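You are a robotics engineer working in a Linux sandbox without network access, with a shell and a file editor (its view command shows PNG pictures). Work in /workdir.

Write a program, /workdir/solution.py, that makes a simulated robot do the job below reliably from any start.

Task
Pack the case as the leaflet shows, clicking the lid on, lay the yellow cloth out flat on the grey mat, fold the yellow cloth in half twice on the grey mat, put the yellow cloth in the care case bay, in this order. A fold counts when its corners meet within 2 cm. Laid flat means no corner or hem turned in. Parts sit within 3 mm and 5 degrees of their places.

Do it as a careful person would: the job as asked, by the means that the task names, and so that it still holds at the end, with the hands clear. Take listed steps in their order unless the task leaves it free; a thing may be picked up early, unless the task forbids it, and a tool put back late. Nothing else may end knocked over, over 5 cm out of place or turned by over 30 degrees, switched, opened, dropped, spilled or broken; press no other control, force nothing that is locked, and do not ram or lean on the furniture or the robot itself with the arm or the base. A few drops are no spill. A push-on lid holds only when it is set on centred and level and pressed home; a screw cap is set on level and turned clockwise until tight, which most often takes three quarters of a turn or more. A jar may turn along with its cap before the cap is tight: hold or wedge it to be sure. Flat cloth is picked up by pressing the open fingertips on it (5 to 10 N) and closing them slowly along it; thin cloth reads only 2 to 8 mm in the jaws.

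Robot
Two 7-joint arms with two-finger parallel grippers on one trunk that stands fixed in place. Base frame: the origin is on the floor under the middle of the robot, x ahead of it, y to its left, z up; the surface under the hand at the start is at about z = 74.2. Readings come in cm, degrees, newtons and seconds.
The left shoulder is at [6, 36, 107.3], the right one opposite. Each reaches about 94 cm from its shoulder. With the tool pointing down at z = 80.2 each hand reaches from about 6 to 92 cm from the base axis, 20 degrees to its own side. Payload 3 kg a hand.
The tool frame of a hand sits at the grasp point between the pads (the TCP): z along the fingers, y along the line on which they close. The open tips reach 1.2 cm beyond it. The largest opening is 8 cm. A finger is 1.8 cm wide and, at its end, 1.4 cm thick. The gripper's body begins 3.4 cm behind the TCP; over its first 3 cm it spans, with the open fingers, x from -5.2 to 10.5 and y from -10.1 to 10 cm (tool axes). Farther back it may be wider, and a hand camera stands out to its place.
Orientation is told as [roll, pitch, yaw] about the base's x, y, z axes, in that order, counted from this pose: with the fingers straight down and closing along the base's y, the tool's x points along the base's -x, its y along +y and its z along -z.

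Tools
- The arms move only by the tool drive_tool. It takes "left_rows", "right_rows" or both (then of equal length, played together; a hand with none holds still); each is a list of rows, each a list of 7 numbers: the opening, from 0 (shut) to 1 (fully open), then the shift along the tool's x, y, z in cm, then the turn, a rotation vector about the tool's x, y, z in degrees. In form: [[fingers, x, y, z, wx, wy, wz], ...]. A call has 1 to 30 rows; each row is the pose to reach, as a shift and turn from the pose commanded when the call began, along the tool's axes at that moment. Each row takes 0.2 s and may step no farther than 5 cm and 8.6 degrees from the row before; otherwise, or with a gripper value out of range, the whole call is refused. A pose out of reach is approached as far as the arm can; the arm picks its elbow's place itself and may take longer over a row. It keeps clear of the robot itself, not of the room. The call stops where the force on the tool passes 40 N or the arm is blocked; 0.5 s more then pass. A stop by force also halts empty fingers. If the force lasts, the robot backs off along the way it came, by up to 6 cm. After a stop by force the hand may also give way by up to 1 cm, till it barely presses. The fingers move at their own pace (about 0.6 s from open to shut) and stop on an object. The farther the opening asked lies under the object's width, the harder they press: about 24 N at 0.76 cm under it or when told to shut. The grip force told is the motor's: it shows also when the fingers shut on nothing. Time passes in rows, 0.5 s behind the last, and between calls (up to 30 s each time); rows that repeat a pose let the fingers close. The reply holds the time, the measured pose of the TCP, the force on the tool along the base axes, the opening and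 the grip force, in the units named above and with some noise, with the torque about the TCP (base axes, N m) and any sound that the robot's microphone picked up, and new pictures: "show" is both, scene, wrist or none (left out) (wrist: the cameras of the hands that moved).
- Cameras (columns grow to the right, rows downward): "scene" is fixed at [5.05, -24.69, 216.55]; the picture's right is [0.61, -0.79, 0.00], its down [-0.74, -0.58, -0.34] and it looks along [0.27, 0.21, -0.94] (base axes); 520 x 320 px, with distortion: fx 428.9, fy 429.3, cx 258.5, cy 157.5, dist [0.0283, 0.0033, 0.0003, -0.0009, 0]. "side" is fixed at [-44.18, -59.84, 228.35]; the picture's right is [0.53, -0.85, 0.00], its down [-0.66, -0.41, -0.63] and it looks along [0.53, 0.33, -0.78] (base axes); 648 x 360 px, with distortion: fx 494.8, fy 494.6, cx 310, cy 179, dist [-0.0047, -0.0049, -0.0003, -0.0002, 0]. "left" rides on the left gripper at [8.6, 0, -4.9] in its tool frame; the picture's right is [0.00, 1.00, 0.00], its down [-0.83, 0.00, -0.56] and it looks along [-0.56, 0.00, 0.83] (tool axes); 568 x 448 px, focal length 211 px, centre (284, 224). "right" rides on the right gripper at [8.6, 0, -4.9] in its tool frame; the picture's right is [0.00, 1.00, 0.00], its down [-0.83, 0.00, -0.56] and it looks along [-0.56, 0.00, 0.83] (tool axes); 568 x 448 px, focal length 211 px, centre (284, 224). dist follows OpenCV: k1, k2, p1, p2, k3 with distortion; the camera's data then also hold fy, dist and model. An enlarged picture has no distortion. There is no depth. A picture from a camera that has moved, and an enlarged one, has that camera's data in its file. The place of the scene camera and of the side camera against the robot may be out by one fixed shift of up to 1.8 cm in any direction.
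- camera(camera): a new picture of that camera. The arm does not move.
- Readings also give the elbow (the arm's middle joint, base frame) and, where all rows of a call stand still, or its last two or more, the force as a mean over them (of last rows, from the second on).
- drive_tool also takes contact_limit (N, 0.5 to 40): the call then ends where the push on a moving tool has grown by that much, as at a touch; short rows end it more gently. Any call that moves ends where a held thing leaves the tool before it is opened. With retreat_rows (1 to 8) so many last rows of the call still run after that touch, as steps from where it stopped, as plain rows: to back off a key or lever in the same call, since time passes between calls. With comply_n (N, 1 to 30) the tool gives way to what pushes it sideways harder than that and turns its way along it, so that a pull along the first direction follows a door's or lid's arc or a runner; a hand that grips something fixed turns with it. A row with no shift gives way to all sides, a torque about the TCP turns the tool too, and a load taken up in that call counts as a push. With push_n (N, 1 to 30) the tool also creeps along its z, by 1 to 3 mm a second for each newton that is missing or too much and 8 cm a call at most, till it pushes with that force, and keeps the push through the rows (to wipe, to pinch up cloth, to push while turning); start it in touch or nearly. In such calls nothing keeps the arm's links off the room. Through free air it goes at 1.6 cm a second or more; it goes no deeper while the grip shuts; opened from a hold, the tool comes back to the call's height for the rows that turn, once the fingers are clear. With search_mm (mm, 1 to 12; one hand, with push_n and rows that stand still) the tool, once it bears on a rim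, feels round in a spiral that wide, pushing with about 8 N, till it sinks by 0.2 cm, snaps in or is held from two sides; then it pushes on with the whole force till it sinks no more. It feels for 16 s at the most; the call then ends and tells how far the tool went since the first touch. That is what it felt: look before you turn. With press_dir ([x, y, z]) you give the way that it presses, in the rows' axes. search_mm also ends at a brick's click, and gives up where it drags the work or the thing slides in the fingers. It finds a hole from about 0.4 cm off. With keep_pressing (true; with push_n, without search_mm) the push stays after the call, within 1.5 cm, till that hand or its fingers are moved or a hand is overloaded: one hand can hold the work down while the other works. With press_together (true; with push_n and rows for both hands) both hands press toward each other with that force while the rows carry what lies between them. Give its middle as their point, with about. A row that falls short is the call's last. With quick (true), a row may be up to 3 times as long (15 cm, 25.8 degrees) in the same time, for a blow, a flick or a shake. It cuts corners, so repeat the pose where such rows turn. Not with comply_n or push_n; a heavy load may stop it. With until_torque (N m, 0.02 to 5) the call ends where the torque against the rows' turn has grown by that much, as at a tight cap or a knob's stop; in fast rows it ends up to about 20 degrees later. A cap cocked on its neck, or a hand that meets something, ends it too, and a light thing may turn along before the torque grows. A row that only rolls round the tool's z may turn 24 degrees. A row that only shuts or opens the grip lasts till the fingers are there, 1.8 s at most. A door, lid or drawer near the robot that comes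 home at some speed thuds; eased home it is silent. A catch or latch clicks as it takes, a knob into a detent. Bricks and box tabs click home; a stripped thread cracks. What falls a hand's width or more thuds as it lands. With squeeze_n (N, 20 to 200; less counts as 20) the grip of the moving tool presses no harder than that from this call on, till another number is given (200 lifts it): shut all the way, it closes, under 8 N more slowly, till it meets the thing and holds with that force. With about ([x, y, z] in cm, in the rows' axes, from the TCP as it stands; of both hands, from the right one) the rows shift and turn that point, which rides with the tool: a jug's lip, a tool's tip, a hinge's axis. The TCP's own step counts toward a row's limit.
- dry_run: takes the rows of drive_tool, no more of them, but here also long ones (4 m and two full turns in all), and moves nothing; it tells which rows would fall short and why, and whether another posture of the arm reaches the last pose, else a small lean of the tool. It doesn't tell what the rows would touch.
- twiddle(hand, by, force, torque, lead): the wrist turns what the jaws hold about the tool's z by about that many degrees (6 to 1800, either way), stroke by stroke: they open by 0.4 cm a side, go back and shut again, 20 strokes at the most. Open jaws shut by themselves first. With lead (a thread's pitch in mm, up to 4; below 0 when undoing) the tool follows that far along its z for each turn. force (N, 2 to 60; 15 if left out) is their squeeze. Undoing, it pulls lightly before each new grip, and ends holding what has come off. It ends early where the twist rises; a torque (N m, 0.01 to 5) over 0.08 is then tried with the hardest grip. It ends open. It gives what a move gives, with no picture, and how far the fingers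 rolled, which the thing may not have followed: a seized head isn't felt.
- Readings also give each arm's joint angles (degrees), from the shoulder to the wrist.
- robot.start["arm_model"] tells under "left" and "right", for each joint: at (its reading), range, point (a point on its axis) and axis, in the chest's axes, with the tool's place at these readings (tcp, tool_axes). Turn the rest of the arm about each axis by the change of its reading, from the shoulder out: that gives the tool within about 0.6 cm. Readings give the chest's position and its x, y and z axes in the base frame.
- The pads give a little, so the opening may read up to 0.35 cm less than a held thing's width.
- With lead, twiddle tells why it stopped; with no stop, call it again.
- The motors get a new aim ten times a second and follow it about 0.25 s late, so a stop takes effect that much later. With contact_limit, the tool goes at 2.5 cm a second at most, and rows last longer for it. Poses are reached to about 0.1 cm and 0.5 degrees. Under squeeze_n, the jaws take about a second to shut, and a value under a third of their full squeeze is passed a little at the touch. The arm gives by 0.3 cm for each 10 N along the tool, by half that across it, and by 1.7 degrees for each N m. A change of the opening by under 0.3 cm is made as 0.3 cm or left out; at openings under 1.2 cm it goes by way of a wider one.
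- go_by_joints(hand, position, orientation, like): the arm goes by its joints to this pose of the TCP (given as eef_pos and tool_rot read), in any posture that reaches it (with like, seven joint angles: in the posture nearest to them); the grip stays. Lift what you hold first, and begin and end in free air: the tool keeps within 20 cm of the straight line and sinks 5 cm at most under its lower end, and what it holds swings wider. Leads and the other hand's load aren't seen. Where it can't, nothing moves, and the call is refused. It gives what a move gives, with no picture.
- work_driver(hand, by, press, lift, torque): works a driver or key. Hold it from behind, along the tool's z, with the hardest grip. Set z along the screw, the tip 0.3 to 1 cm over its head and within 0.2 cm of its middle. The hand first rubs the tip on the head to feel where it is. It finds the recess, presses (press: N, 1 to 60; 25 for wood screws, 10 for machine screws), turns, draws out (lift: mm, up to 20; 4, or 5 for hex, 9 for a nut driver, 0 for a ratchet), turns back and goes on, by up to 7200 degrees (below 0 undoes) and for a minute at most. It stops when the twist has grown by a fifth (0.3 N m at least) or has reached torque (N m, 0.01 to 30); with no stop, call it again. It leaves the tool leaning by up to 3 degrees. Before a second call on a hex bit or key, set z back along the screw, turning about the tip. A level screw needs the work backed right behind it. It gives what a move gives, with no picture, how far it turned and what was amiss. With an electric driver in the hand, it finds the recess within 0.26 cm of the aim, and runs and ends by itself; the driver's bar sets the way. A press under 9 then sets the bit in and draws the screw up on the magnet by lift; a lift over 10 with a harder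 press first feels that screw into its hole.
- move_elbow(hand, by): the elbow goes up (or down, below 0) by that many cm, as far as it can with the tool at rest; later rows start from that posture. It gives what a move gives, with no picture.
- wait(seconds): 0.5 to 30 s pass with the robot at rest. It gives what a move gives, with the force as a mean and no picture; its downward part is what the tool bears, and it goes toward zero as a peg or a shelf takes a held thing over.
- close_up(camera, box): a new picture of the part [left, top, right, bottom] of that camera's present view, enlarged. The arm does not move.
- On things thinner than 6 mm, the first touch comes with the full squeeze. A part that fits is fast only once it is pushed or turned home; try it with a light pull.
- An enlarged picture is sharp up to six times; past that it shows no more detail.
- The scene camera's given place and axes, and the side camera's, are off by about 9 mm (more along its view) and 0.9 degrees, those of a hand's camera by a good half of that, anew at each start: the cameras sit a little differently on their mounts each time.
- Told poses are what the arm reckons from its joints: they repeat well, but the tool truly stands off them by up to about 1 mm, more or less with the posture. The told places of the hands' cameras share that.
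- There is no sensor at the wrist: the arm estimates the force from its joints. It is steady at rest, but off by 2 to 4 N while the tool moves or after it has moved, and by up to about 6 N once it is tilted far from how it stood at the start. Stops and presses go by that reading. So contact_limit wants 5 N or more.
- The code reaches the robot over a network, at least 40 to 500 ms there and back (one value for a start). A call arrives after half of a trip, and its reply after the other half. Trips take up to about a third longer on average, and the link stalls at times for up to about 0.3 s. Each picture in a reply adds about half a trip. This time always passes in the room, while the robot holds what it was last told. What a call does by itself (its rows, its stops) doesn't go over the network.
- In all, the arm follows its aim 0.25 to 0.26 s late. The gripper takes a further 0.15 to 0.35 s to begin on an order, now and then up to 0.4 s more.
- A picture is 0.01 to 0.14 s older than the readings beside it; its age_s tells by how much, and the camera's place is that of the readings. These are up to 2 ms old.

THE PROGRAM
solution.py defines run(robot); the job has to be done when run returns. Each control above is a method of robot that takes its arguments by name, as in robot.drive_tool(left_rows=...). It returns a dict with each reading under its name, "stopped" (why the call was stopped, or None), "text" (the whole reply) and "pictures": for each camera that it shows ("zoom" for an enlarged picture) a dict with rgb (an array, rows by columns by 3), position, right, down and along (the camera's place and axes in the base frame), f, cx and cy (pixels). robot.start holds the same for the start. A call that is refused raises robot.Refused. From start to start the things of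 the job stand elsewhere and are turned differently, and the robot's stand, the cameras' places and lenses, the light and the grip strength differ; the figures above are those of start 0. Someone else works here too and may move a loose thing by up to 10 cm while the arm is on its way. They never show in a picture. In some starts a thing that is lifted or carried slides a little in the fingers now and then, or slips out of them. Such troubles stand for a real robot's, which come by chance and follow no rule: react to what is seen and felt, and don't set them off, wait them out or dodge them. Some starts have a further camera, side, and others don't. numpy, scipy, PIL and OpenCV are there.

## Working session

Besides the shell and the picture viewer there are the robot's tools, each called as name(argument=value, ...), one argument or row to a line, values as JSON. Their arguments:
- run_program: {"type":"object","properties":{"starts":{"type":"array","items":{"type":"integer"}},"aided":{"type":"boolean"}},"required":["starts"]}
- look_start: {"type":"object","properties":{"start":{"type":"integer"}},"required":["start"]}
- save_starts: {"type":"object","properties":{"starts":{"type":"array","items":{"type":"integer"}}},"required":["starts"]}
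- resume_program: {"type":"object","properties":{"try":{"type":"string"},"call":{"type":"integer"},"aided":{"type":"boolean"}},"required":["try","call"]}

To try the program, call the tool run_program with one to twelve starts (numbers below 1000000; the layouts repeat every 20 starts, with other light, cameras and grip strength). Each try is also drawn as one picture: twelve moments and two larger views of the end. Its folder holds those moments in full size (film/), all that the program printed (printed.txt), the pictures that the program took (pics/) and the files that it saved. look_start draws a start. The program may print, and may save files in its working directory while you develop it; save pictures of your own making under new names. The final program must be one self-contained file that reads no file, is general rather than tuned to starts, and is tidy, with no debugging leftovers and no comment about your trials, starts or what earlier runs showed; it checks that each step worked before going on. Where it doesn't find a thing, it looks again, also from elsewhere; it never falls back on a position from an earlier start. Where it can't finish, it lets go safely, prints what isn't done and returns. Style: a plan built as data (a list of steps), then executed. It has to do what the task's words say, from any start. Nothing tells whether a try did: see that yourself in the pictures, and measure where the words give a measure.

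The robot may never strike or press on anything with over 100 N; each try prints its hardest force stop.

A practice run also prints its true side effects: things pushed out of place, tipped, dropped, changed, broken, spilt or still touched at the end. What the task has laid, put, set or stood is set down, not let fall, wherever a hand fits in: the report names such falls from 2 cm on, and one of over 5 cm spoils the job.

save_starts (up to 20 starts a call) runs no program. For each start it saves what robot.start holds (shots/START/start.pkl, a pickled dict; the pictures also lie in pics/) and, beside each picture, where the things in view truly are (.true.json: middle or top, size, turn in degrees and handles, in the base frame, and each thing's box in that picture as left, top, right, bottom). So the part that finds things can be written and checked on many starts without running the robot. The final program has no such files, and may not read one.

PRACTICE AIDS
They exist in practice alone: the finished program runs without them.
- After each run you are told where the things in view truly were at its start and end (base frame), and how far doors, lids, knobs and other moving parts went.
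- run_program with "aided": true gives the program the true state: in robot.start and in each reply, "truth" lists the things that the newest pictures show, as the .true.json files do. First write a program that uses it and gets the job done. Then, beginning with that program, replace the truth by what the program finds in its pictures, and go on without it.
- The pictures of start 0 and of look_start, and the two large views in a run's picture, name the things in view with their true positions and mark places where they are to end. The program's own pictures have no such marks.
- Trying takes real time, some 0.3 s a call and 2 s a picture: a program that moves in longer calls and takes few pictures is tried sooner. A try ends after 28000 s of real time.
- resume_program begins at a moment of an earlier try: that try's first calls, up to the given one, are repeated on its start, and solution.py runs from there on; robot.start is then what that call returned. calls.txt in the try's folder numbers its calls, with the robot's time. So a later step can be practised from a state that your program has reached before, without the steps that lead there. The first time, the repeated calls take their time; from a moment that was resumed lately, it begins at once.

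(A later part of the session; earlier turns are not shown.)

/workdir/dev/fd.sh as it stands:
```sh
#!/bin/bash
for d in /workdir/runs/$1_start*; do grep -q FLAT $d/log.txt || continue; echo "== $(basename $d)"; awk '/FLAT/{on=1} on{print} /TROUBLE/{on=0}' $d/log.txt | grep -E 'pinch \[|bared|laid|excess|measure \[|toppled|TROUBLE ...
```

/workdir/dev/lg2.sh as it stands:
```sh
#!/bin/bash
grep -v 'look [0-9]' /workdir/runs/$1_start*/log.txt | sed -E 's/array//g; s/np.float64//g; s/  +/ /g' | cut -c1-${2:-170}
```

run_program(
  starts=[3,5,10,18,15,19,17,12,8,11,0,4],
  aided=true,
)

```text
start 3: the program ran to its end; ended at 145 s after 56 calls; force stops 0; side effects: none; picture: runs/111_start3/film.png
truly, at the start (base frame, cm): polish bottle middle [63.3, 25.2, 78.4], turned -7.0 degrees; wax tin middle [40.9, 22.5, 75.8], turned 0.0 degrees; rouge stick middle [45.1, 37.7, 77.0], turned 1.0 degrees; wax brush middle [51.7, 29.8, 77.8], turned -151.0 degrees; red lid middle [43.5, 30.4, 74.6], turned 31.0 degrees; yellow cloth middle [73.1, 35.9, 75.9], its own corners [[72.0, 48.5, 74.5], [69.4, 39.0, 75.8], [81.6, 27.6, 74.1], [68.7, 32.2, 74.1]], 22% lying open; grey mat top [61.0, 1.5, 74.2], turned -90.0 degrees; care case bay top [54.1, -31.0, 74.6], turned -90.0 degrees; pine care case middle [58.0, -31.0, 75.7], turned -90.0 degrees
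truly, at the end (base frame, cm): polish bottle middle [63.3, 25.2, 78.4], turned -7.0 degrees; wax tin middle [40.9, 22.5, 75.8], turned 0.0 degrees; rouge stick middle [45.1, 37.7, 77.0], turned 1.0 degrees; wax brush middle [51.7, 29.8, 77.8], turned -151.0 degrees; red lid middle [43.5, 30.4, 74.6], turned 31.0 degrees; yellow cloth middle [73.1, 35.9, 75.9], its own corners [[72.0, 48.5, 74.5], [69.4, 39.0, 75.8], [81.6, 27.6, 74.1], [68.7, 32.2, 74.1]], 22% lying open; grey mat top [61.0, 1.5, 74.2], turned -90.0 degrees; care case bay top [54.1, -31.0, 74.6], turned -90.0 degrees; pine care case middle [58.0, -31.0, 75.7], turned -90.0 degrees

start 5: the program ran to its end; ended at 124 s after 53 calls; force stops 0; side effects: none; picture: runs/111_start5/film.png
truly, at the start (base frame, cm): polish bottle middle [57.5, 39.2, 78.4], turned 156.0 degrees; wax tin middle [51.6, 24.9, 75.8], turned -152.0 degrees; rouge stick middle [54.2, 34.0, 77.0], turned 98.0 degrees; wax brush middle [60.4, 20.5, 77.8], turned -131.0 degrees; red lid middle [42.4, 21.0, 74.6], turned -146.0 degrees; yellow cloth middle [67.4, 28.1, 75.9], its own corners [[64.9, 39.4, 74.1], [64.1, 29.2, 74.1], [77.6, 22.0, 74.1], [59.1, 21.9, 74.8]], 28% lying open; grey mat top [61.0, -3.5, 74.2], turned -90.0 degrees; care case bay top [54.1, -36.0, 74.6], turned -90.0 degrees; pine care case middle [58.0, -36.0, 75.7], turned -90.0 degrees; leaflet middle [93.5, -22.9, 87.3], turned -91.0 degrees
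truly, at the end (base frame, cm): polish bottle middle [57.5, 39.2, 78.4], turned 156.0 degrees; wax tin middle [51.6, 24.9, 75.8], turned -152.0 degrees; rouge stick middle [54.2, 34.0, 77.0], turned 98.0 degrees; wax brush middle [60.4, 20.5, 77.8], turned -131.0 degrees; red lid middle [42.4, 21.0, 74.6], turned -146.0 degrees; yellow cloth middle [67.4, 28.1, 75.9], its own corners [[64.9, 39.4, 74.1], [64.1, 29.2, 74.1], [77.6, 22.0, 74.1], [59.1, 21.9, 74.8]], 28% lying open; grey mat top [61.0, -3.5, 74.2], turned -90.0 degrees; care case bay top [54.1, -36.0, 74.6], turned -90.0 degrees; pine care case middle [58.0, -36.0, 75.7], turned -90.0 degrees

start 10: the program ran to its end; ended at 147 s after 56 calls; force stops 0; side effects: none; picture: runs/111_start10/film.png
truly, at the start (base frame, cm): polish bottle middle [42.9, 28.5, 78.4], turned -11.0 degrees; wax tin middle [41.8, 43.3, 75.8], turned 168.0 degrees; rouge stick middle [54.2, 26.8, 77.0], turned -6.0 degrees; wax brush middle [48.2, 45.6, 77.8], turned -148.0 degrees; red lid middle [52.9, 37.8, 74.6], turned 151.0 degrees; yellow cloth middle [62.8, 39.5, 76.1], its own corners [[58.3, 49.4, 74.1], [58.8, 41.5, 74.7], [74.4, 35.2, 74.1], [56.8, 31.3, 74.1]], 26% lying open; grey mat top [56.0, 1.5, 74.2], turned -90.0 degrees; care case bay top [49.1, -31.0, 74.6], turned -90.0 degrees; pine care case middle [53.0, -31.0, 75.7], turned -90.0 degrees; leaflet middle [88.6, -23.1, 87.3], turned -91.0 degrees
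truly, at the end (base frame, cm): polish bottle middle [42.9, 28.5, 78.4], turned -11.0 degrees; wax tin middle [41.8, 43.3, 75.8], turned 168.0 degrees; rouge stick middle [54.2, 26.8, 77.0], turned -6.0 degrees; wax brush middle [48.2, 45.6, 77.8], turned -148.0 degrees; red lid middle [52.9, 37.8, 74.6], turned 151.0 degrees; yellow cloth middle [62.8, 39.5, 76.1], its own corners [[58.3, 49.4, 74.1], [58.8, 41.5, 74.7], [74.4, 35.2, 74.1], [56.8, 31.3, 74.1]], 26% lying open; grey mat top [56.0, 1.5, 74.2], turned -90.0 degrees; care case bay top [49.1, -31.0, 74.6], turned -90.0 degrees; pine care case middle [53.0, -31.0, 75.7], turned -90.0 degrees

start 18: the program ran to its end; ended at 142 s after 53 calls; force stops 0; side effects: none; picture: runs/111_start18/film.png
truly, at the start (base frame, cm): polish bottle middle [55.7, 20.2, 78.4], turned 29.0 degrees; wax tin middle [51.8, 30.8, 75.8], turned 109.0 degrees; rouge stick middle [69.6, 19.0, 77.0], turned 81.0 degrees; wax brush middle [61.9, 39.5, 77.8], turned -44.0 degrees; red lid middle [47.8, 21.3, 74.6], turned -117.0 degrees; yellow cloth middle [72.7, 28.9, 76.0], its own corners [[70.0, 39.7, 74.1], [68.3, 30.1, 74.1], [84.3, 23.8, 74.1], [66.4, 21.4, 74.1]], 28% lying open; grey mat top [66.0, -3.5, 74.2], turned -90.0 degrees; care case bay top [59.1, -36.0, 74.6], turned -90.0 degrees; pine care case middle [63.0, -36.0, 75.7], turned -90.0 degrees
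truly, at the end (base frame, cm): polish bottle middle [55.7, 20.2, 78.4], turned 29.0 degrees; wax tin middle [51.8, 30.8, 75.8], turned 109.0 degrees; rouge stick middle [69.6, 19.0, 77.0], turned 81.0 degrees; wax brush middle [61.9, 39.5, 77.8], turned -44.0 degrees; red lid middle [47.8, 21.3, 74.6], turned -117.0 degrees; yellow cloth middle [72.7, 28.9, 76.0], its own corners [[70.0, 39.7, 74.1], [68.3, 30.1, 74.1], [84.3, 23.8, 74.1], [66.4, 21.4, 74.1]], 28% lying open; grey mat top [66.0, -3.5, 74.2], turned -90.0 degrees; care case bay top [59.1, -36.0, 74.6], turned -90.0 degrees; pine care case middle [63.0, -36.0, 75.7], turned -90.0 degrees

start 15: the program ran to its end; ended at 112 s after 50 calls; force stops 0; side effects: none; picture: runs/111_start15/film.png
truly, at the start (base frame, cm): polish bottle middle [44.4, 42.4, 78.4], turned 105.0 degrees; wax tin middle [43.0, 29.1, 75.8], turned 178.0 degrees; rouge stick middle [41.1, 18.2, 77.0], turned 36.0 degrees; wax brush middle [50.3, 13.7, 77.8], turned 9.0 degrees; red lid middle [61.5, 39.4, 74.6], turned 178.0 degrees; yellow cloth middle [67.2, 23.5, 75.8], its own corners [[61.8, 32.6, 74.1], [62.6, 23.9, 74.3], [77.3, 18.8, 74.1], [76.2, 19.6, 74.5]], 22% lying open; grey mat top [56.0, -8.5, 74.2], turned -90.0 degrees; care case bay top [49.1, -41.0, 74.6], turned -90.0 degrees; leaflet middle [85.1, -33.6, 87.3], turned -101.0 degrees; pine care case middle [53.0, -41.0, 75.7], turned -90.0 degrees
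truly, at the end (base frame, cm): polish bottle middle [44.4, 42.4, 78.4], turned 105.0 degrees; wax tin middle [43.0, 29.1, 75.8], turned 178.0 degrees; rouge stick middle [41.1, 18.2, 77.0], turned 36.0 degrees; wax brush middle [50.3, 13.7, 77.8], turned 9.0 degrees; red lid middle [61.5, 39.4, 74.6], turned 178.0 degrees; yellow cloth middle [67.2, 23.5, 75.8], its own corners [[61.8, 32.6, 74.1], [62.6, 23.9, 74.3], [77.3, 18.8, 74.1], [76.2, 19.6, 74.5]], 22% lying open; grey mat top [56.0, -8.5, 74.2], turned -90.0 degrees; care case bay top [49.1, -41.0, 74.6], turned -90.0 degrees; pine care case middle [53.0, -41.0, 75.7], turned -90.0 degrees

start 19: the program ran to its end; ended at 117 s after 50 calls; force stops 0; side effects: none; picture: runs/111_start19/film.png
truly, at the start (base frame, cm): polish bottle middle [46.7, 18.2, 78.4], turned 173.0 degrees; wax tin middle [38.9, 19.9, 75.8], turned 81.0 degrees; rouge stick middle [52.1, 15.1, 77.0], turned 54.0 degrees; wax brush middle [59.6, 14.4, 77.8], turned -5.0 degrees; red lid middle [45.8, 41.3, 74.6], turned -98.0 degrees; yellow cloth middle [62.0, 30.1, 76.3], its own corners [[58.6, 40.9, 74.1], [57.5, 32.2, 75.6], [70.5, 25.3, 74.1], [60.8, 24.8, 77.7]], 19% lying open; grey mat top [56.0, -8.5, 74.2], turned -90.0 degrees; care case bay top [49.1, -41.0, 74.6], turned -90.0 degrees; pine care case middle [53.0, -41.0, 75.7], turned -90.0 degrees; leaflet middle [86.6, -29.5, 87.3], turned -100.0 degrees
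truly, at the end (base frame, cm): polish bottle middle [46.7, 18.2, 78.4], turned 173.0 degrees; wax tin middle [38.9, 19.9, 75.8], turned 81.0 degrees; rouge stick middle [52.1, 15.1, 77.0], turned 54.0 degrees; wax brush middle [59.6, 14.4, 77.8], turned -5.0 degrees; red lid middle [45.8, 41.3, 74.6], turned -98.0 degrees; yellow cloth middle [62.0, 30.1, 76.3], its own corners [[58.6, 40.9, 74.1], [57.5, 32.2, 75.6], [70.5, 25.3, 74.1], [60.8, 24.8, 77.7]], 19% lying open; grey mat top [56.0, -8.5, 74.2], turned -90.0 degrees; care case bay top [49.1, -41.0, 74.6], turned -90.0 degrees; pine care case middle [53.0, -41.0, 75.7], turned -90.0 degrees

start 17: the program ran to its end; ended at 116 s after 50 calls; force stops 0; side effects: none; picture: runs/111_start17/film.png
truly, at the start (base frame, cm): polish bottle middle [51.5, 10.8, 78.4], turned -168.0 degrees; wax tin middle [41.4, 16.5, 75.8], turned 177.0 degrees; rouge stick middle [42.0, 5.9, 77.0], turned -105.0 degrees; wax brush middle [46.0, 28.5, 77.8], turned 4.0 degrees; red lid middle [51.6, 1.7, 74.8], turned 53.0 degrees; yellow cloth middle [67.3, 19.4, 75.7], its own corners [[66.4, 30.3, 74.1], [64.6, 21.2, 74.1], [78.0, 12.3, 74.1], [56.1, 14.7, 74.1]], 33% lying open; grey mat top [61.0, -18.5, 74.2], turned -90.0 degrees; care case bay top [54.1, -51.0, 74.6], turned -90.0 degrees; pine care case middle [58.0, -51.0, 75.7], turned -90.0 degrees; leaflet middle [90.6, -32.6, 87.3], turned -92.0 degrees
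truly, at the end (base frame, cm): polish bottle middle [51.5, 10.8, 78.4], turned -168.0 degrees; wax tin middle [41.4, 16.5, 75.8], turned 177.0 degrees; rouge stick middle [42.0, 5.9, 77.0], turned -105.0 degrees; wax brush middle [46.0, 28.5, 77.8], turned 4.0 degrees; red lid middle [51.6, 1.7, 74.8], turned 53.0 degrees; yellow cloth middle [67.3, 19.4, 75.7], its own corners [[66.4, 30.3, 74.1], [64.6, 21.2, 74.1], [78.0, 12.3, 74.1], [56.1, 14.7, 74.1]], 33% lying open; grey mat top [61.0, -18.5, 74.2], turned -90.0 degrees; care case bay top [54.1, -51.0, 74.6], turned -90.0 degrees; pine care case middle [58.0, -51.0, 75.7], turned -90.0 degrees

start 12: the program ran to its end; ended at 120 s after 50 calls; force stops 0; side effects: none; picture: runs/111_start12/film.png
truly, at the start (base frame, cm): polish bottle middle [46.3, 13.5, 78.4], turned 70.0 degrees; wax tin middle [36.3, 15.0, 75.8], turned -177.0 degrees; rouge stick middle [50.1, 7.6, 77.0], turned 98.0 degrees; wax brush middle [54.9, 11.0, 77.8], turned 166.0 degrees; red lid middle [35.4, 4.6, 74.6], turned 115.0 degrees; yellow cloth middle [68.0, 17.3, 75.8], its own corners [[64.8, 30.5, 74.8], [64.4, 19.1, 75.4], [78.5, 9.2, 74.1], [60.7, 16.9, 74.1]], 30% lying open; grey mat top [56.0, -18.5, 74.2], turned -90.0 degrees; care case bay top [49.1, -51.0, 74.6], turned -90.0 degrees; pine care case middle [53.0, -51.0, 75.7], turned -90.0 degrees; leaflet middle [88.0, -52.9, 87.3], turned -85.0 degrees
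truly, at the end (base frame, cm): polish bottle middle [46.3, 13.5, 78.4], turned 70.0 degrees; wax tin middle [36.3, 15.0, 75.8], turned -177.0 degrees; rouge stick middle [50.1, 7.6, 77.0], turned 98.0 degrees; wax brush middle [54.9, 11.0, 77.8], turned 166.0 degrees; red lid middle [35.4, 4.6, 74.6], turned 115.0 degrees; yellow cloth middle [68.0, 17.3, 75.8], its own corners [[64.8, 30.5, 74.8], [64.4, 19.1, 75.4], [78.5, 9.2, 74.1], [60.7, 16.9, 74.1]], 30% lying open; grey mat top [56.0, -18.5, 74.2], turned -90.0 degrees; care case bay top [49.1, -51.0, 74.6], turned -90.0 degrees; pine care case middle [53.0, -51.0, 75.7], turned -90.0 degrees

start 8: the program ran to its end; ended at 109 s after 50 calls; force stops 0; side effects: none; picture: runs/111_start8/film.png
truly, at the start (base frame, cm): polish bottle middle [39.2, 32.9, 78.4], turned -4.0 degrees; wax tin middle [33.6, 7.4, 75.8], turned 56.0 degrees; rouge stick middle [29.1, 17.1, 77.0], turned -134.0 degrees; wax brush middle [47.7, 32.6, 77.8], turned -133.0 degrees; red lid middle [42.6, 18.6, 74.6], turned -93.0 degrees; yellow cloth middle [57.7, 19.0, 76.3], its own corners [[51.4, 28.2, 74.1], [56.8, 20.8, 74.3], [68.1, 16.8, 74.1], [57.9, 16.8, 81.8]], 21% lying open; grey mat top [46.0, -13.5, 74.2], turned -90.0 degrees; care case bay top [39.1, -46.0, 74.6], turned -90.0 degrees; leaflet middle [77.4, -39.4, 87.3], turned -101.0 degrees; pine care case middle [43.0, -46.0, 75.7], turned -90.0 degrees
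truly, at the end (base frame, cm): polish bottle middle [39.2, 32.9, 78.4], turned -4.0 degrees; wax tin middle [33.6, 7.4, 75.8], turned 56.0 degrees; rouge stick middle [29.1, 17.1, 77.0], turned -134.0 degrees; wax brush middle [47.7, 32.6, 77.8], turned -133.0 degrees; red lid middle [42.6, 18.6, 74.6], turned -93.0 degrees; yellow cloth middle [57.7, 19.0, 76.3], its own corners [[51.4, 28.2, 74.1], [56.8, 20.8, 74.3], [68.1, 16.8, 74.1], [57.9, 16.8, 81.8]], 21% lying open; grey mat top [46.0, -13.5, 74.2], turned -90.0 degrees; care case bay top [39.1, -46.0, 74.6], turned -90.0 degrees; pine care case middle [43.0, -46.0, 75.7], turned -90.0 degrees

start 11: the program ran to its end; ended at 116 s after 50 calls; force stops 0; side effects: none; picture: runs/111_start11/film.png
truly, at the start (base frame, cm): polish bottle middle [40.5, 31.8, 78.4], turned -170.0 degrees; wax tin middle [42.5, 18.3, 75.8], turned 30.0 degrees; rouge stick middle [33.3, 2.8, 77.0], turned -67.0 degrees; wax brush middle [33.2, 15.1, 77.8], turned 154.0 degrees; red lid middle [31.4, 9.0, 74.6], turned -81.0 degrees; yellow cloth middle [51.9, 19.4, 76.1], its own corners [[48.3, 30.5, 74.1], [48.0, 20.4, 75.5], [61.7, 16.5, 74.1], [43.1, 12.5, 74.1]], 27% lying open; grey mat top [46.0, -18.5, 74.2], turned -90.0 degrees; care case bay top [39.1, -51.0, 74.6], turned -90.0 degrees; leaflet middle [80.3, -42.3, 87.3], turned -94.0 degrees; pine care case middle [43.0, -51.0, 75.7], turned -90.0 degrees
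truly, at the end (base frame, cm): polish bottle middle [40.5, 31.8, 78.4], turned -170.0 degrees; wax tin middle [42.5, 18.3, 75.8], turned 30.0 degrees; rouge stick middle [33.3, 2.8, 77.0], turned -67.0 degrees; wax brush middle [33.2, 15.1, 77.8], turned 154.0 degrees; red lid middle [31.4, 9.0, 74.6], turned -81.0 degrees; yellow cloth middle [51.9, 19.4, 76.1], its own corners [[48.3, 30.5, 74.1], [48.0, 20.4, 75.5], [61.7, 16.5, 74.1], [43.1, 12.5, 74.1]], 27% lying open; grey mat top [46.0, -18.5, 74.2], turned -90.0 degrees; care case bay top [39.1, -51.0, 74.6], turned -90.0 degrees; pine care case middle [43.0, -51.0, 75.7], turned -90.0 degrees

start 0: the program ran to its end; ended at 119 s after 50 calls; force stops 0; side effects: none; picture: runs/111_start0/film.png
truly, at the start (base frame, cm): polish bottle middle [37.8, 37.2, 78.4], turned -79.0 degrees; wax tin middle [44.9, 41.0, 75.8], turned 169.0 degrees; rouge stick middle [46.4, 23.5, 77.0], turned -100.0 degrees; wax brush middle [54.3, 19.7, 77.8], turned 28.0 degrees; red lid middle [35.2, 18.0, 74.6], turned -126.0 degrees; yellow cloth middle [58.6, 31.5, 75.8], its own corners [[55.6, 42.4, 74.1], [55.5, 33.3, 74.1], [69.1, 23.7, 74.1], [48.5, 27.6, 74.1]], 30% lying open; grey mat top [51.0, -3.5, 74.2], turned -90.0 degrees; care case bay top [44.1, -36.0, 74.6], turned -90.0 degrees; pine care case middle [48.0, -36.0, 75.7], turned -90.0 degrees; leaflet middle [79.4, -28.9, 87.3], turned -107.0 degrees
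truly, at the end (base frame, cm): polish bottle middle [37.8, 37.2, 78.4], turned -79.0 degrees; wax tin middle [44.9, 41.0, 75.8], turned 169.0 degrees; rouge stick middle [46.4, 23.5, 77.0], turned -100.0 degrees; wax brush middle [54.3, 19.7, 77.8], turned 28.0 degrees; red lid middle [35.2, 18.0, 74.6], turned -126.0 degrees; yellow cloth middle [58.6, 31.5, 75.8], its own corners [[55.6, 42.4, 74.1], [55.5, 33.3, 74.1], [69.1, 23.7, 74.1], [48.5, 27.6, 74.1]], 30% lying open; grey mat top [51.0, -3.5, 74.2], turned -90.0 degrees; care case bay top [44.1, -36.0, 74.6], turned -90.0 degrees; pine care case middle [48.0, -36.0, 75.7], turned -90.0 degrees

start 4: the program ran to its end; ended at 111 s after 50 calls; force stops 0; side effects: none; picture: runs/111_start4/film.png
truly, at the start (base frame, cm): polish bottle middle [34.4, 31.3, 78.4], turned 97.0 degrees; wax tin middle [31.8, 9.9, 75.8], turned 87.0 degrees; rouge stick middle [53.9, 8.3, 77.0], turned 69.0 degrees; wax brush middle [47.4, 15.8, 77.8], turned -155.0 degrees; red lid middle [39.7, 13.4, 74.6], turned 93.0 degrees; yellow cloth middle [60.4, 19.4, 76.1], its own corners [[56.4, 30.2, 74.1], [56.2, 20.6, 74.6], [70.2, 15.6, 74.1], [53.8, 10.5, 74.1]], 25% lying open; grey mat top [51.0, -13.5, 74.2], turned -90.0 degrees; care case bay top [44.1, -46.0, 74.6], turned -90.0 degrees; pine care case middle [48.0, -46.0, 75.7], turned -90.0 degrees; leaflet middle [80.3, -47.3, 87.3], turned -93.0 degrees
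truly, at the end (base frame, cm): polish bottle middle [34.4, 31.3, 78.4], turned 97.0 degrees; wax tin middle [31.8, 9.9, 75.8], turned 87.0 degrees; rouge stick middle [53.9, 8.3, 77.0], turned 69.0 degrees; wax brush middle [47.4, 15.8, 77.8], turned -155.0 degrees; red lid middle [39.7, 13.4, 74.6], turned 93.0 degrees; yellow cloth middle [60.4, 19.4, 76.1], its own corners [[56.4, 30.2, 74.1], [56.2, 20.6, 74.6], [70.2, 15.6, 74.1], [53.8, 10.5, 74.1]], 25% lying open; grey mat top [51.0, -13.5, 74.2], turned -90.0 degrees; care case bay top [44.1, -46.0, 74.6], turned -90.0 degrees; pine care case middle [48.0, -46.0, 75.7], turned -90.0 degrees
```

```bash
cd /workdir; for s in 3 5 10 18 15 19 17 12 8 11 0 4; do echo == $s; grep -E 'mat|FOLD|crowded|STOP|TROUBLE|untwist|press' runs/111_start$s/log.txt | sed -E 's/array//g; s/np.float64//g; s/  +/ /g; s/row [0-9]+ \(row [0-9]+: the arm would meet the other arm;//' | cut -c1-150; done
```

```text
== 3
 0.0 0 mat [61. 1.5]
 21.7 12 FOLD (0, 0)
 25.6 15 untwist None [81.0, 17.8, -54.8, 145.8, -65.9, -1.0, 96.5]
 45.7 26 press ('l', ([ 47.6 , 2.7 , 0. , -27.25]), ([0.21, 0.01, 0.02]), (5.7)) ('r', ([74.4 , 2.7 , -0. , -8.21]), ([0.05, 0.03, 0.01]), (4.7))
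 87.8 51 untwist None [150.0, -67.8, -113.7, 74.8, -61.3, 75.1, -53.6]
 100.0 61 FOLD (2.5, 0.5)
 116.0 71 press ('l', ([ 50.1, 3.2, 0. , -28. ]), ([ 0.17, -0.05, 0.08]), (-0.6)) ('r', ([ 76.9 , 3.2 , -0. , -16.02]), ([ 0.09, -0.07, 0.16]), (0.7))
== 5
 0.0 0 mat [61. -3.5]
 20.1 12 FOLD (0, 0)
 36.1 21 press ('l', ([ 47.6, -2.3, 0. , -24.5]), ([ 0.15, -0.04, 0.04]), (2.8)) ('r', ([74.4 , -2.3 , -0. , -0.76]), ([ 0.03, 0.19, -0. ]), (4.2))
 76.7 44 FOLD (2.5, 0.5)
 80.3 47 untwist None [156.3, -27.5, -123.8, 135.2, -89.9, 33.0, 105.3]
 98.5 68 press ('l', ([ 50.1 , -1.8 , 0. , -27.46]), ([ 0.29, -0.13, 0.05]), (4.6)) ('r', ([76.9 , -1.8 , -0. , -8.37]), ([ 0.05, -0.03, 0.01]), (3.2)
== 10
 0.0 0 mat [56. 1.5]
 22.1 15 FOLD (0, 0)
 26.1 17 untwist None [2.4, 6.8, 26.6, 150.3, -73.8, 13.9, 99.1]
 45.0 29 press ('l', ([ 42.6 , 2.7 , 0. , -22.08]), ([ 0.14, -0.05, 0.03]), (5.4)) ('r', ([69.4, 2.7, -0. , 0. ]), ([ 0.07, -0.07, 0.02]), (4.8))
 90.7 56 FOLD (2.5, 0.5)
 94.6 59 untwist None [144.2, -18.1, -117.1, 146.5, -88.7, 24.9, 105.7]
 117.1 74 press ('l', ([ 45.1 , 3.2 , 0. , -24.96]), ([ 0.16, -0.01, 0.14]), (3.0)) ('r', ([71.9, 3.2, -0. , -2.2]), ([0.02, 0.05, 0.05]), (3.5))
== 18
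 0.0 0 mat [66. -3.5]
 22.7 13 FOLD (0, 0)
 39.4 23 press ('l', ([ 52.6, -2.3, 0. , -28. ]), ([ 0.17, -0.09, 0.04]), (5.0)) ('r', ([ 79.4 , -2.3 , -0. , -14.65]), ([0.17, 0.09, 0.03]), (4.9))
 82.5 48 untwist None [152.9, -70.2, -111.0, 73.3, -64.5, 76.9, -50.6]
 94.7 59 FOLD (2.5, 0.5)
 111.1 71 press ('l', ([ 55.1, -1.8, -0. , -28. ]), ([0.29, 0. , 0.03]), (5.6)) ('r', ([ 81.9 , -1.8 , -0. , -22.56]), ([0.06, 0.01, 0.05]), (3.8))
== 15
 0.0 0 mat [56. -8.5]
 19.5 16 FOLD (0, 0)
 33.1 28 press ('l', ([ 42.6 , -7.3 , 0. , -16.56]), ([0.14, 0.05, 0.04]), (1.8)) ('r', ([69.4, -7.3, -0. , 0. ]), ([-0.01, -0.04, 0.03]), (1.9))
 72.1 53 FOLD (2.5, 0.5)
 85.9 61 press ('l', ([ 45.1 , -6.8 , 0. , -19.54]), ([ 0.06, -0.06, 0.14]), (1.1)) ('r', ([71.9, -6.8, -0. , 0. ]), ([-0.01, -0.02, 0.06]), (3.1))
== 19
 0.0 0 mat [56. -8.5]
 20.9 14 FOLD (0, 0)
 35.3 24 press ('l', ([ 42.6 , -7.3 , 0. , -16.56]), ([0.06, 0. , 0.02]), (3.0)) ('r', ([69.4, -7.3, -0. , 0. ]), ([-0.01, 0.06, 0.05]), (1.9))
 75.5 62 FOLD (2.5, 0.5)
 90.5 77 press ('l', ([ 45.1 , -6.8 , 0. , -19.54]), ([ 0.16, -0.07, 0.01]), (4.5)) ('r', ([71.9, -6.8, -0. , 0. ]), ([ 0.03, -0. , 0.06]), (1.5))
== 17
 0.0 0 mat [ 61. -18.5]
 21.0 12 FOLD (0, 0)
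 34.8 21 press ('l', ([ 47.6 , -17.3 , 0. , -18.22]), ([ 0.15, -0.02, -0.03]), (5.4)) ('r', ([ 74.4, -17.3, -0. , 0. ]), ([-0.05, -0. , 0.05]), (1.6))
 76.1 60 FOLD (2.5, 0.5)
 90.1 70 press ('l', ([ 50.1 , -16.8 , 0. , -21.27]), ([0.03, 0.03, 0.12]), (2.0)) ('r', ([ 76.9, -16.8, -0. , 0. ]), ([ 0.02, -0.02, 0.04]), (4.1))
== 12
 0.0 0 mat [ 56. -18.5]
 21.5 16 FOLD (0, 0)
 35.5 27 press ('l', ([ 42.6 , -17.3 , 0. , -12.41]), ([ 0.06, 0. , -0.02]), (3.1)) ('r', ([ 69.4, -17.3, -0. , 0. ]), ([-0.02, -0.04, 0.01]), (1.7))
 78.6 55 FOLD (2.5, 0.5)
 92.9 64 press ('l', ([ 45.1 , -16.8 , 0. , -15.46]), ([ 0.06, -0. , 0.17]), (2.5)) ('r', ([ 71.9, -16.8, -0. , 0. ]), ([-0.06, -0.04, 0.01]), (4.4))
== 8
 0.0 0 mat [ 46. -13.5]
 18.8 19 FOLD (0, 0)
 31.5 34 press ('l', ([ 32.6 , -12.3 , 0. , -3.15]), ([-0.02, -0.05, 0.02]), (5.8)) ('r', ([ 59.4, -12.3, -0. , 0. ]), ([-0.05, -0.02, -0.04]), (1.7))
 72.1 72 FOLD (2.5, 0.5)
 84.8 82 press ('l', ([ 35.1 , -11.8 , 0. , -6.15]), ([ 0.08, -0.07, 0.11]), (1.7)) ('r', ([ 61.9, -11.8, -0. , 0. ]), ([-0.02, -0.1 , -0.01]), (3.3))
== 11
 0.0 0 mat [ 46. -18.5]
 19.9 14 FOLD (0, 0)
 33.3 27 press ('l', ([ 32.6 , -17.3 , 0. , -0.97]), ([ 0. , -0.05, -0.03]), (3.2)) ('r', ([ 59.4, -17.3, -0. , 0. ]), ([ 0.01, -0. , 0.08]), (3.1))
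 75.2 67 FOLD (2.5, 0.5)
 88.4 78 press ('l', ([ 35.1 , -16.8 , 0. , -4.01]), ([ 0.04, -0.02, 0.02]), (3.9)) ('r', ([ 61.9, -16.8, -0. , 0. ]), ([0.05, 0.04, 0.08]), (5.1))
== 0
 0.0 0 mat [51. -3.5]
 20.4 13 FOLD (0, 0)
 34.6 26 press ('l', ([ 37.6 , -2.3 , 0. , -13.86]), ([ 0.14, -0.07, 0.05]), (3.3)) ('r', ([64.4, -2.3, -0. , 0. ]), ([0.03, 0.01, 0.03]), (4.2))
 76.3 58 FOLD (2.5, 0.5)
 92.1 68 press ('l', ([ 40.1 , -1.8 , 0. , -16.77]), ([ 0.11, -0.14, 0.06]), (3.1)) ('r', ([66.9, -1.8, -0. , 0. ]), ([0.01, 0.14, 0.01]), (4.9))
== 4
 0.0 0 mat [ 51. -13.5]
 19.9 13 FOLD (0, 0)
 32.8 24 press ('l', ([ 37.6 , -12.3 , 0. , -8.67]), ([ 0. , -0.03, -0. ]), (3.3)) ('r', ([ 64.4, -12.3, -0. , 0. ]), ([ 0.1 , -0.03, 0.02]), (5.5))
 72.1 52 FOLD (2.5, 0.5)
 85.9 60 press ('l', ([ 40.1 , -11.8 , 0. , -11.68]), ([ 0.12, -0.02, -0.01]), (3.2)) ('r', ([ 66.9, -11.8, -0. , 0. ]), ([-0.01, -0.02, 0. ]), (2.6))
```

```bash
cd /workdir && dev/fd.sh 110; grep -h -B1 "excess" runs/110_start*/log.txt | grep -E "excess" | sed -E 's/array//g; s/np.float64//g; s/  +/ /g' | awk '{$1="";$2="";print}' | tr '\n' ';'
```

```text
== 110_start100
 pinch [left, 0.2, right, 0.2]| laid 2.8 {01:1.6,23:0.8}| measure 1.3 {01:1.6,23:0.8}| excess [0.59 0.23] 0.98| bared 0.00 0.00 1.3 {01:1.6,23:0.8}| bared 1.33 0.88 1.4 {01:2.0,23:0.4}| pinch [left, 0.38, right, 0.21]| laid 3.4 {01:1.7,02:1.4,12:1.9,03:1.0,13:1.3,23:1.6}| toppled 3.0 {01:1.6,02:1.1,12:1.8,03:0.9,13:1.2,23:1.2}| measure 1.7 {01:1.6,02:1.1,12:1.8,03:0.9,13:1.2,23:1.2}| excess [0.53 0.23] 0.99| measure 1.7 {01:1.6,02:1.1,12:1.8,03:0.9,13:1.2,23:1.2}| excess [0.6 0.28] 0.98| pinch [right, 0.43]| towed 3.8 {01:1.5,02:1.1,12:1.5,03:0.9,13:1.1,23:0.9}| towed 4.6 {01:1.5,02:0.8,12:1.6,03:0.9,13:1.3,23:0.9}| towed 3.4 {01:1.5,02:0.7,12:1.5,03:0.8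,13:1.3,23:0.6}| toppled 3.1 {01:1.5,02:0.7,12:1.5,03:0.8,13:1.2,23:0.6}| measure 2.0 {01:1.4,02:0.7,12:1.4,03:0.8,13:1.2,23:0.6}| excess [0.57 0.42] 0.99|
== 110_start104
 pinch [left, 0.22, right, 0.22]| laid 2.7 {12:0.9,03:1.1}| measure 1.3 {12:0.8,03:1.2}| excess [0.31 0.18] 0.99| bared 0.00 0.00 1.3 {12:0.8,03:1.2}| bared 1.33 1.01 1.2 {12:1.2,03:1.1}| pinch [left, 0.43, right, 0.32]| laid 3.3 {01:1.6,02:1.8,12:1.1,03:1.6,13:0.9,23:0.5}| toppled 2.6 {01:1.1,02:1.1,12:1.0,03:1.0,13:1.0,23:0.5}| measure 1.8 {01:1.1,02:1.1,12:1.0,03:1.0,13:1.0,23:0.5}| excess [0.4 0.5] 0.98| measure 1.8 {01:1.1,02:1.1,12:1.0,03:1.0,13:1.0,23:0.5}| excess [0.43 0.47] 0.98| pinch [right, 0.43]| towed 3.4 {01:1.3,02:1.3,12:1.0,03:1.2,13:1.1,23:0.5}| towed 4.7 {01:1.2,02:1.2,12:1.0,03:1.1,13:1.0,23:0.5}| towed 3.4 {01:0.9,02:1.0,12:0.7,03:0.9,13:0.6,23:0.6}| toppled 3.2 {01:0.9,02:1.0,12:0.6,03:0.8,13:0.6,23:0.5}| measure 2.1 {01:0.9,02:1.0,12:0.7,03:0.8,13:0.6,23:0.5}| excess [0.6 0.5] 0.98|
== 110_start107
 pinch [left, 0.22, right, 0.22]| laid 2.9 {12:0.7,03:0.6}| measure 1.5 {12:0.7,03:0.7}| excess [0.7 0.28] 0.98| bared 0.00 0.00 1.5 {12:0.7,03:0.7}| bared 1.33 0.78 1.0 {12:0.4,03:0.9}| pinch [left, 0.34, right, 0.24]| laid 3.7 {01:0.5,02:0.3,12:0.5,03:1.9,13:1.8,23:1.9}| toppled 3.1 {01:0.5,02:0.4,12:0.5,03:1.5,13:1.4,23:1.5}| measure 1.9 {01:0.5,02:0.5,12:0.6,03:1.5,13:1.4,23:1.5}| excess [0.38 0.27] 0.98| measure 1.9 {01:0.5,02:0.5,12:0.6,03:1.5,13:1.4,23:1.5}| excess [0.36 0.25] 0.98| pinch [right, 0.48]| towed 3.7 {01:0.5,02:0.5,12:0.9,03:0.9,13:0.6,23:1.2}| towed 4.5 {01:0.5,02:0.4,12:0.7,03:0.6,13:0.5,23:0.8}| towed 3.8 {01:0.4,02:0.5,12:0.6,03:0.4,13:0.2,23:0.8}| toppled 3.3 {01:0.4,02:0.5,12:0.6,03:0.4,13:0.2,23:0.8}| measure 2.0 {01:0.4,02:0.6,12:0.7,03:0.4,13:0.2,23:0.9}| excess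 [0.46 0.42] 0.98|
== 110_start109
 pinch [left, 0.21, right, 0.23]| laid 2.8 {01:0.9,23:0.9}| measure 1.7 {01:0.9,23:0.9}| excess [0.8 0.27] 0.97| bared 0.00 0.00 1.7 {01:0.9,23:0.9}| bared 1.33 0.66 1.2 {01:0.5,23:1.3}| pinch [left, 0.46, right, 0.29]| laid 3.3 {01:1.7,02:1.5,12:1.5,03:1.0,13:1.6,23:1.6}| toppled 3.1 {01:1.2,02:1.0,12:1.2,03:1.1,13:1.5,23:1.7}| measure 1.9 {01:1.2,02:1.0,12:1.2,03:1.1,13:1.4,23:1.6}| excess [0.73 0.31] 0.98| measure 1.9 {01:1.2,02:1.0,12:1.2,03:1.1,13:1.4,23:1.6}| excess [0.72 0.38] 0.97| pinch [right, 0.48]| towed 3.5 {01:1.0,02:1.0,12:1.3,03:1.0,13:1.6,23:1.4}| towed 4.4 {01:0.9,02:0.7,12:1.3,03:1.1,13:1.6,23:1.5}| towed 3.2 {01:0.7,02:0.8,12:1.3,03:1.0,13:1.1,23:1.4}| toppled 3.0 {01:0.7,02:0.8,12:1.3,03:1.0,13:1.1,23:1.4}| measure 1.8 {01:0.7,02:0.8,12:1.3,03:1.0,13:1.1,23:1.4}| excess [0.68 0.54] 0.98|
== 110_start110
 pinch [left, 0.2, right, 0.24]| laid 2.8 {}| measure 1.8 {}| excess [0.88 3.23] 0.88| TROUBLE fold the cloth in half the corners of the cloth do not meet| pinch [left, 0.2, right, 0.24]| laid 2.7 {01:0.8,23:0.3}| measure 1.4 {01:0.8,23:0.3}| excess [0.77 0.2 ] 0.98| bared 0.00 0.00 1.4 {01:0.8,23:0.3}| bared 1.33 0.81 1.1 {01:1.3,23:0.2}| pinch [left, 0.36, right, 0.15]| laid 3.6 {01:1.0,02:2.4,12:1.4,03:2.2,13:1.3,23:1.1}| toppled 2.8 {01:1.1,02:2.0,12:1.0,03:2.0,13:1.2,23:0.7}| measure 2.7 {01:1.1,02:2.1,12:1.0,03:2.1,13:1.2,23:0.8}| excess [0.45 0.05] 0.97| measure 2.7 {01:1.1,02:2.1,12:1.0,03:2.1,13:1.2,23:0.8}| excess [0.4 0.01] 0.97| pinch [right, 0.54]| towed 3.1 {01:1.0,02:2.2,12:1.3,03:2.3,13:1.5,23:0.8}| towed 4.0 {01:1.0,02:1.7,12:1.0,03:2.2,13:1.5,23:0.5}| towed 3.3 {01:1.1,02:1.2,12:0.3,03:1.5,13:0.7,23:0.5}| toppled 3.3 {01:1.0,02:1.2,12:0.4,03:1.5,13:0.8,23:0.5}| measure 3.4 {01:0.9,02:1.2,12:0.4,03:1.5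,13:0.7,23:0.5}| excess [1.23 0.14] 0.94|
== 110_start113
 pinch [left, 0.21, right, 0.21]| laid 2.8 {12:0.9,03:0.4}| measure 1.1 {12:0.9,03:0.4}| excess [0.2 0.1] 0.99| bared 0.00 0.00 1.1 {12:0.9,03:0.4}| bared 1.33 0.58 1.3 {12:0.9,03:0.2}| bared 0.50 0.58 1.3 {12:0.9,03:0.2}| pinch [left, 0.47, right, 0.36]| laid 3.3 {01:1.5,02:0.9,12:0.9,03:0.4,13:1.3,23:0.8}| toppled 2.8 {01:1.4,02:0.9,12:0.8,03:0.3,13:1.2,23:0.8}| measure 1.8 {01:1.4,02:0.9,12:0.8,03:0.3,13:1.2,23:0.8}| excess [0.36 0.36] 0.98| measure 1.8 {01:1.4,02:0.9,12:0.8,03:0.3,13:1.2,23:0.8}| excess [0.31 0.37] 0.99| pinch [right, 0.49]| towed 3.8 {01:1.2,02:1.3,12:0.5,03:0.7,13:1.0,23:0.8}| towed 4.2 {01:0.9,02:1.0,12:0.4,03:0.3,13:0.9,23:0.8}| towed 3.6 {01:0.8,02:0.9,12:0.4,03:0.3,13:0.5,23:0.7}| toppled 3.3 {01:0.9,02:0.9,12:0.2,03:0.4,13:0.5,23:0.6}| measure 2.0 {01:0.8,02:0.9,12:0.2,03:0.2,13:0.6,23:0.6}| excess [0.39 0.34] 0.99|
== 110_start114
 pinch [left, 0.23, right, 0.19]| laid 2.9 {12:0.4,03:0.5}| measure 1.1 {12:0.4,03:0.4}| excess [0.34 0.35] 0.98| bared 0.00 0.00 1.1 {12:0.4,03:0.4}| bared 1.33 0.72 0.9 {12:0.6,03:0.1}| pinch [left, 0.49, right, 0.34]| laid 3.3 {01:1.0,02:1.1,12:0.4,03:0.9,13:0.3,23:0.4}| toppled 2.9 {01:0.6,02:0.6,12:0.3,03:0.6,13:0.3,23:0.2}| measure 1.7 {01:0.6,02:0.6,12:0.3,03:0.6,13:0.3,23:0.2}| excess [0.54 0.3 ] 0.98| measure 1.7 {01:0.6,02:0.6,12:0.3,03:0.6,13:0.3,23:0.2}| excess [0.57 0.3 ] 0.98| pinch [right, 0.46]| towed 3.4 {01:0.8,02:0.7,12:0.2,03:0.8,13:0.5,23:0.4}| towed 4.5 {01:0.5,02:0.4,12:0.2,03:0.7,13:0.4,23:0.4}| towed 3.4 {01:0.5,02:0.2,12:0.3,03:0.4,13:0.5,23:0.3}| toppled 3.1 {01:0.4,02:0.3,12:0.3,03:0.4,13:0.5,23:0.3}| measure 1.9 {01:0.4,02:0.3,12:0.3,03:0.4,13:0.5,23:0.3}| excess [0.4 0.6] 0.98|
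== 110_start115
 pinch [left, 0.2, right, 0.2]| laid 2.8 {}| measure 1.9 {}| excess [1.11 0.12] 0.96| bared 0.00 0.00 1.9 {}| bared 1.33 0.00 1.9 {}| bared 1.33 0.00 2.0 {}| bared 1.33 0.13 2.7 {}| pinch [left, 0.2, right, 0.35]| bared 0.00 0.00 2.9 {}| bared 1.70 0.00 3.0 {23:5.9}| bared 1.70 0.09 2.9 {23:5.9}| bared 1.36 0.00 3.3 {23:5.7}| pinch [left, 0.23, right, 0.31]| TROUBLE fold the cloth in half again the strip could not be pinched|
== 110_start116
 pinch [left, 0.23, right, 0.23]| laid 2.8 {01:1.1,23:0.5}| measure 1.1 {01:1.1,23:0.5}| excess [0.43 0.08] 0.99| bared 0.00 0.00 1.1 {01:1.1,23:0.5}| bared 1.33 1.08 1.2 {01:1.2,23:1.1}| pinch [left, 0.29, right, 0.21]| laid 3.4 {01:1.1,02:1.3,12:0.4,03:1.4,13:0.8,23:1.2}| toppled 2.8 {01:0.8,02:0.8,12:0.4,03:1.0,13:0.9,23:1.2}| measure 1.5 {01:0.8,02:0.8,12:0.4,03:1.0,13:0.9,23:1.2}| excess [0.67 0.17] 0.98| measure 1.5 {01:0.8,02:0.8,12:0.4,03:1.0,13:0.9,23:1.2}| excess [0.74 0.2 ] 0.97| pinch [right, 0.29]| towed 3.4 {01:1.1,02:1.1,12:0.5,03:1.0,13:0.7,23:1.2}| towed 4.6 {01:0.9,02:0.8,12:0.5,03:1.0,13:0.8,23:1.2}| towed 3.5 {01:0.6,02:0.8,12:0.4,03:1.0,13:0.9,23:1.3}| toppled 3.2 {01:0.7,02:0.7,12:0.4,03:1.0,13:0.8,23:1.2}| measure 1.9 {01:0.7,02:0.7,12:0.4,03:0.9,13:0.7,23:1.1}| excess [0.38 0.6 ] 0.98|
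== 110_start118
 TROUBLE fold the cloth in half the cloth could not be pinched| TROUBLE fold the cloth in half the cloth could not be pinched| TROUBLE fold the cloth in half the cloth could not be pinched| TROUBLE fold the cloth in half the cloth could not be pinched| TROUBLE fold the cloth in half the cloth could not be pinched|
== 110_start119
 pinch [left, 0.25, right, 0.2]| laid 2.7 {}| measure 1.8 {}| excess [1.01 0.08] 0.95| bared 0.00 0.00 1.8 {}| bared 1.33 0.02 1.8 {}| bared 1.06 0.00 2.1 {}| bared 1.33 0.00 3.1 {}| pinch [left, 0.2, right, 0.33]| bared 0.00 0.00 3.0 {12:6.0}| bared 1.70 1.88 2.2 {12:5.9}| pinch [left, 0.2, right, 0.38]| TROUBLE fold the cloth in half again the strip could not be pinched|
  excess [0.59 0.23] 0.98;  excess [0.53 0.23] 0.99;  excess [0.6 0.28] 0.98;  excess [0.57 0.42] 0.99;  excess [0.31 0.18] 0.99;  excess [0.4 0.5] 0.98;  excess [0.43 0.47] 0.98;  excess [0.6 0.5] 0.98;  excess [0.7 0.28] 0.98;  excess [0.38 0.27] 0.98;  excess [0.36 0.25] 0.98;  excess [0.46 0.42] 0.98;  excess [0.8 0.27] 0.97;  excess [0.73 0.31] 0.98;  excess [0.72 0.38] 0.97;  excess [0.68 0.54] 0.98;  excess [0.88 3.23] 0.88;  excess [0.77 0.2 ] 0.98;  excess [0.45 0.05] 0.97;  excess [0.4 0.01] 0.97;  excess [1.23 0.14] 0.94;  excess [0.2 0.1] 0.99;  excess [0.36 0.36] 0.98;  excess [0.31 0.37] 0.99;  excess [0.39 0.34] 0.99;  excess [0.34 0.35] 0.98;  excess [0.54 0.3 ] 0.98;  excess [0.57 0.3 ] 0.98;  excess [0.4 0.6] 0.98;  excess [1.11 0.12] 0.96;  excess [0.43 0.08] 0.99;  excess [0.67 0.17] 0.98;  excess [0.74 0.2 ] 0.97;  excess [0.38 0.6 ] 0.98;  excess [1.01 0.08] 0.95;
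```

```bash
cd /workdir && python3 - <<'EOF'
import glob,re
for f in sorted(glob.glob('runs/*/log.txt')):
    n=int(f.split('/')[1][:3])
    if n<92: continue
    L=open(f).read().split('\n'); last=None; tries=0
    for i,l in enumerate(L):
        if 'bared 0.00 0.00' in l: tries+=1; last='wait'
        m=re.search(r"pinch \[\('left', ([\d.]+)\), \('right', ([\d.]+)\)",l)
        if m and last=='wait': last=m.groups()
        if 'toppled' in l and isinstance(last,tuple):
            g=[float(x) for x in re.findall(r'\d\d:([\d.]+)',l)]
            print(f.split('/')[1],last,tries,len(g),max(g) if g else None); last=None; tries=0
EOF
```

```text
098_start40 ('0.42', '0.19') 1 6 3.0
098_start42 ('0.34', '0.17') 1 6 1.6
098_start43 ('0.27', '0.2') 1 6 1.8
098_start46 ('0.3', '0.17') 1 6 2.7
098_start48 ('0.53', '0.0') 1 6 1.0
098_start52 ('0.17', '0.17') 1 6 3.6
098_start57 ('0.39', '0.2') 1 6 2.0
098_start65 ('0.36', '0.16') 1 6 2.6
098_start78 ('0.28', '0.18') 1 6 2.2
103_start64 ('0.48', '0.2') 1 6 3.6
103_start66 ('0.32', '0.21') 1 3 1.9
103_start71 ('0.35', '0.38') 1 6 3.8
103_start72 ('0.32', '0.26') 1 6 3.9
103_start77 ('0.27', '0.22') 1 6 3.7
103_start85 ('0.55', '0.2') 1 6 3.7
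109_start62 ('0.42', '0.21') 1 6 1.1
110_start100 ('0.38', '0.21') 1 6 1.8
110_start104 ('0.43', '0.32') 1 6 1.1
110_start107 ('0.34', '0.24') 1 6 1.5
110_start109 ('0.46', '0.29') 1 6 1.7
110_start110 ('0.36', '0.15') 1 6 2.0
110_start113 ('0.47', '0.36') 1 6 1.4
110_start114 ('0.49', '0.34') 1 6 0.6
110_start116 ('0.29', '0.21') 1 6 1.2
```

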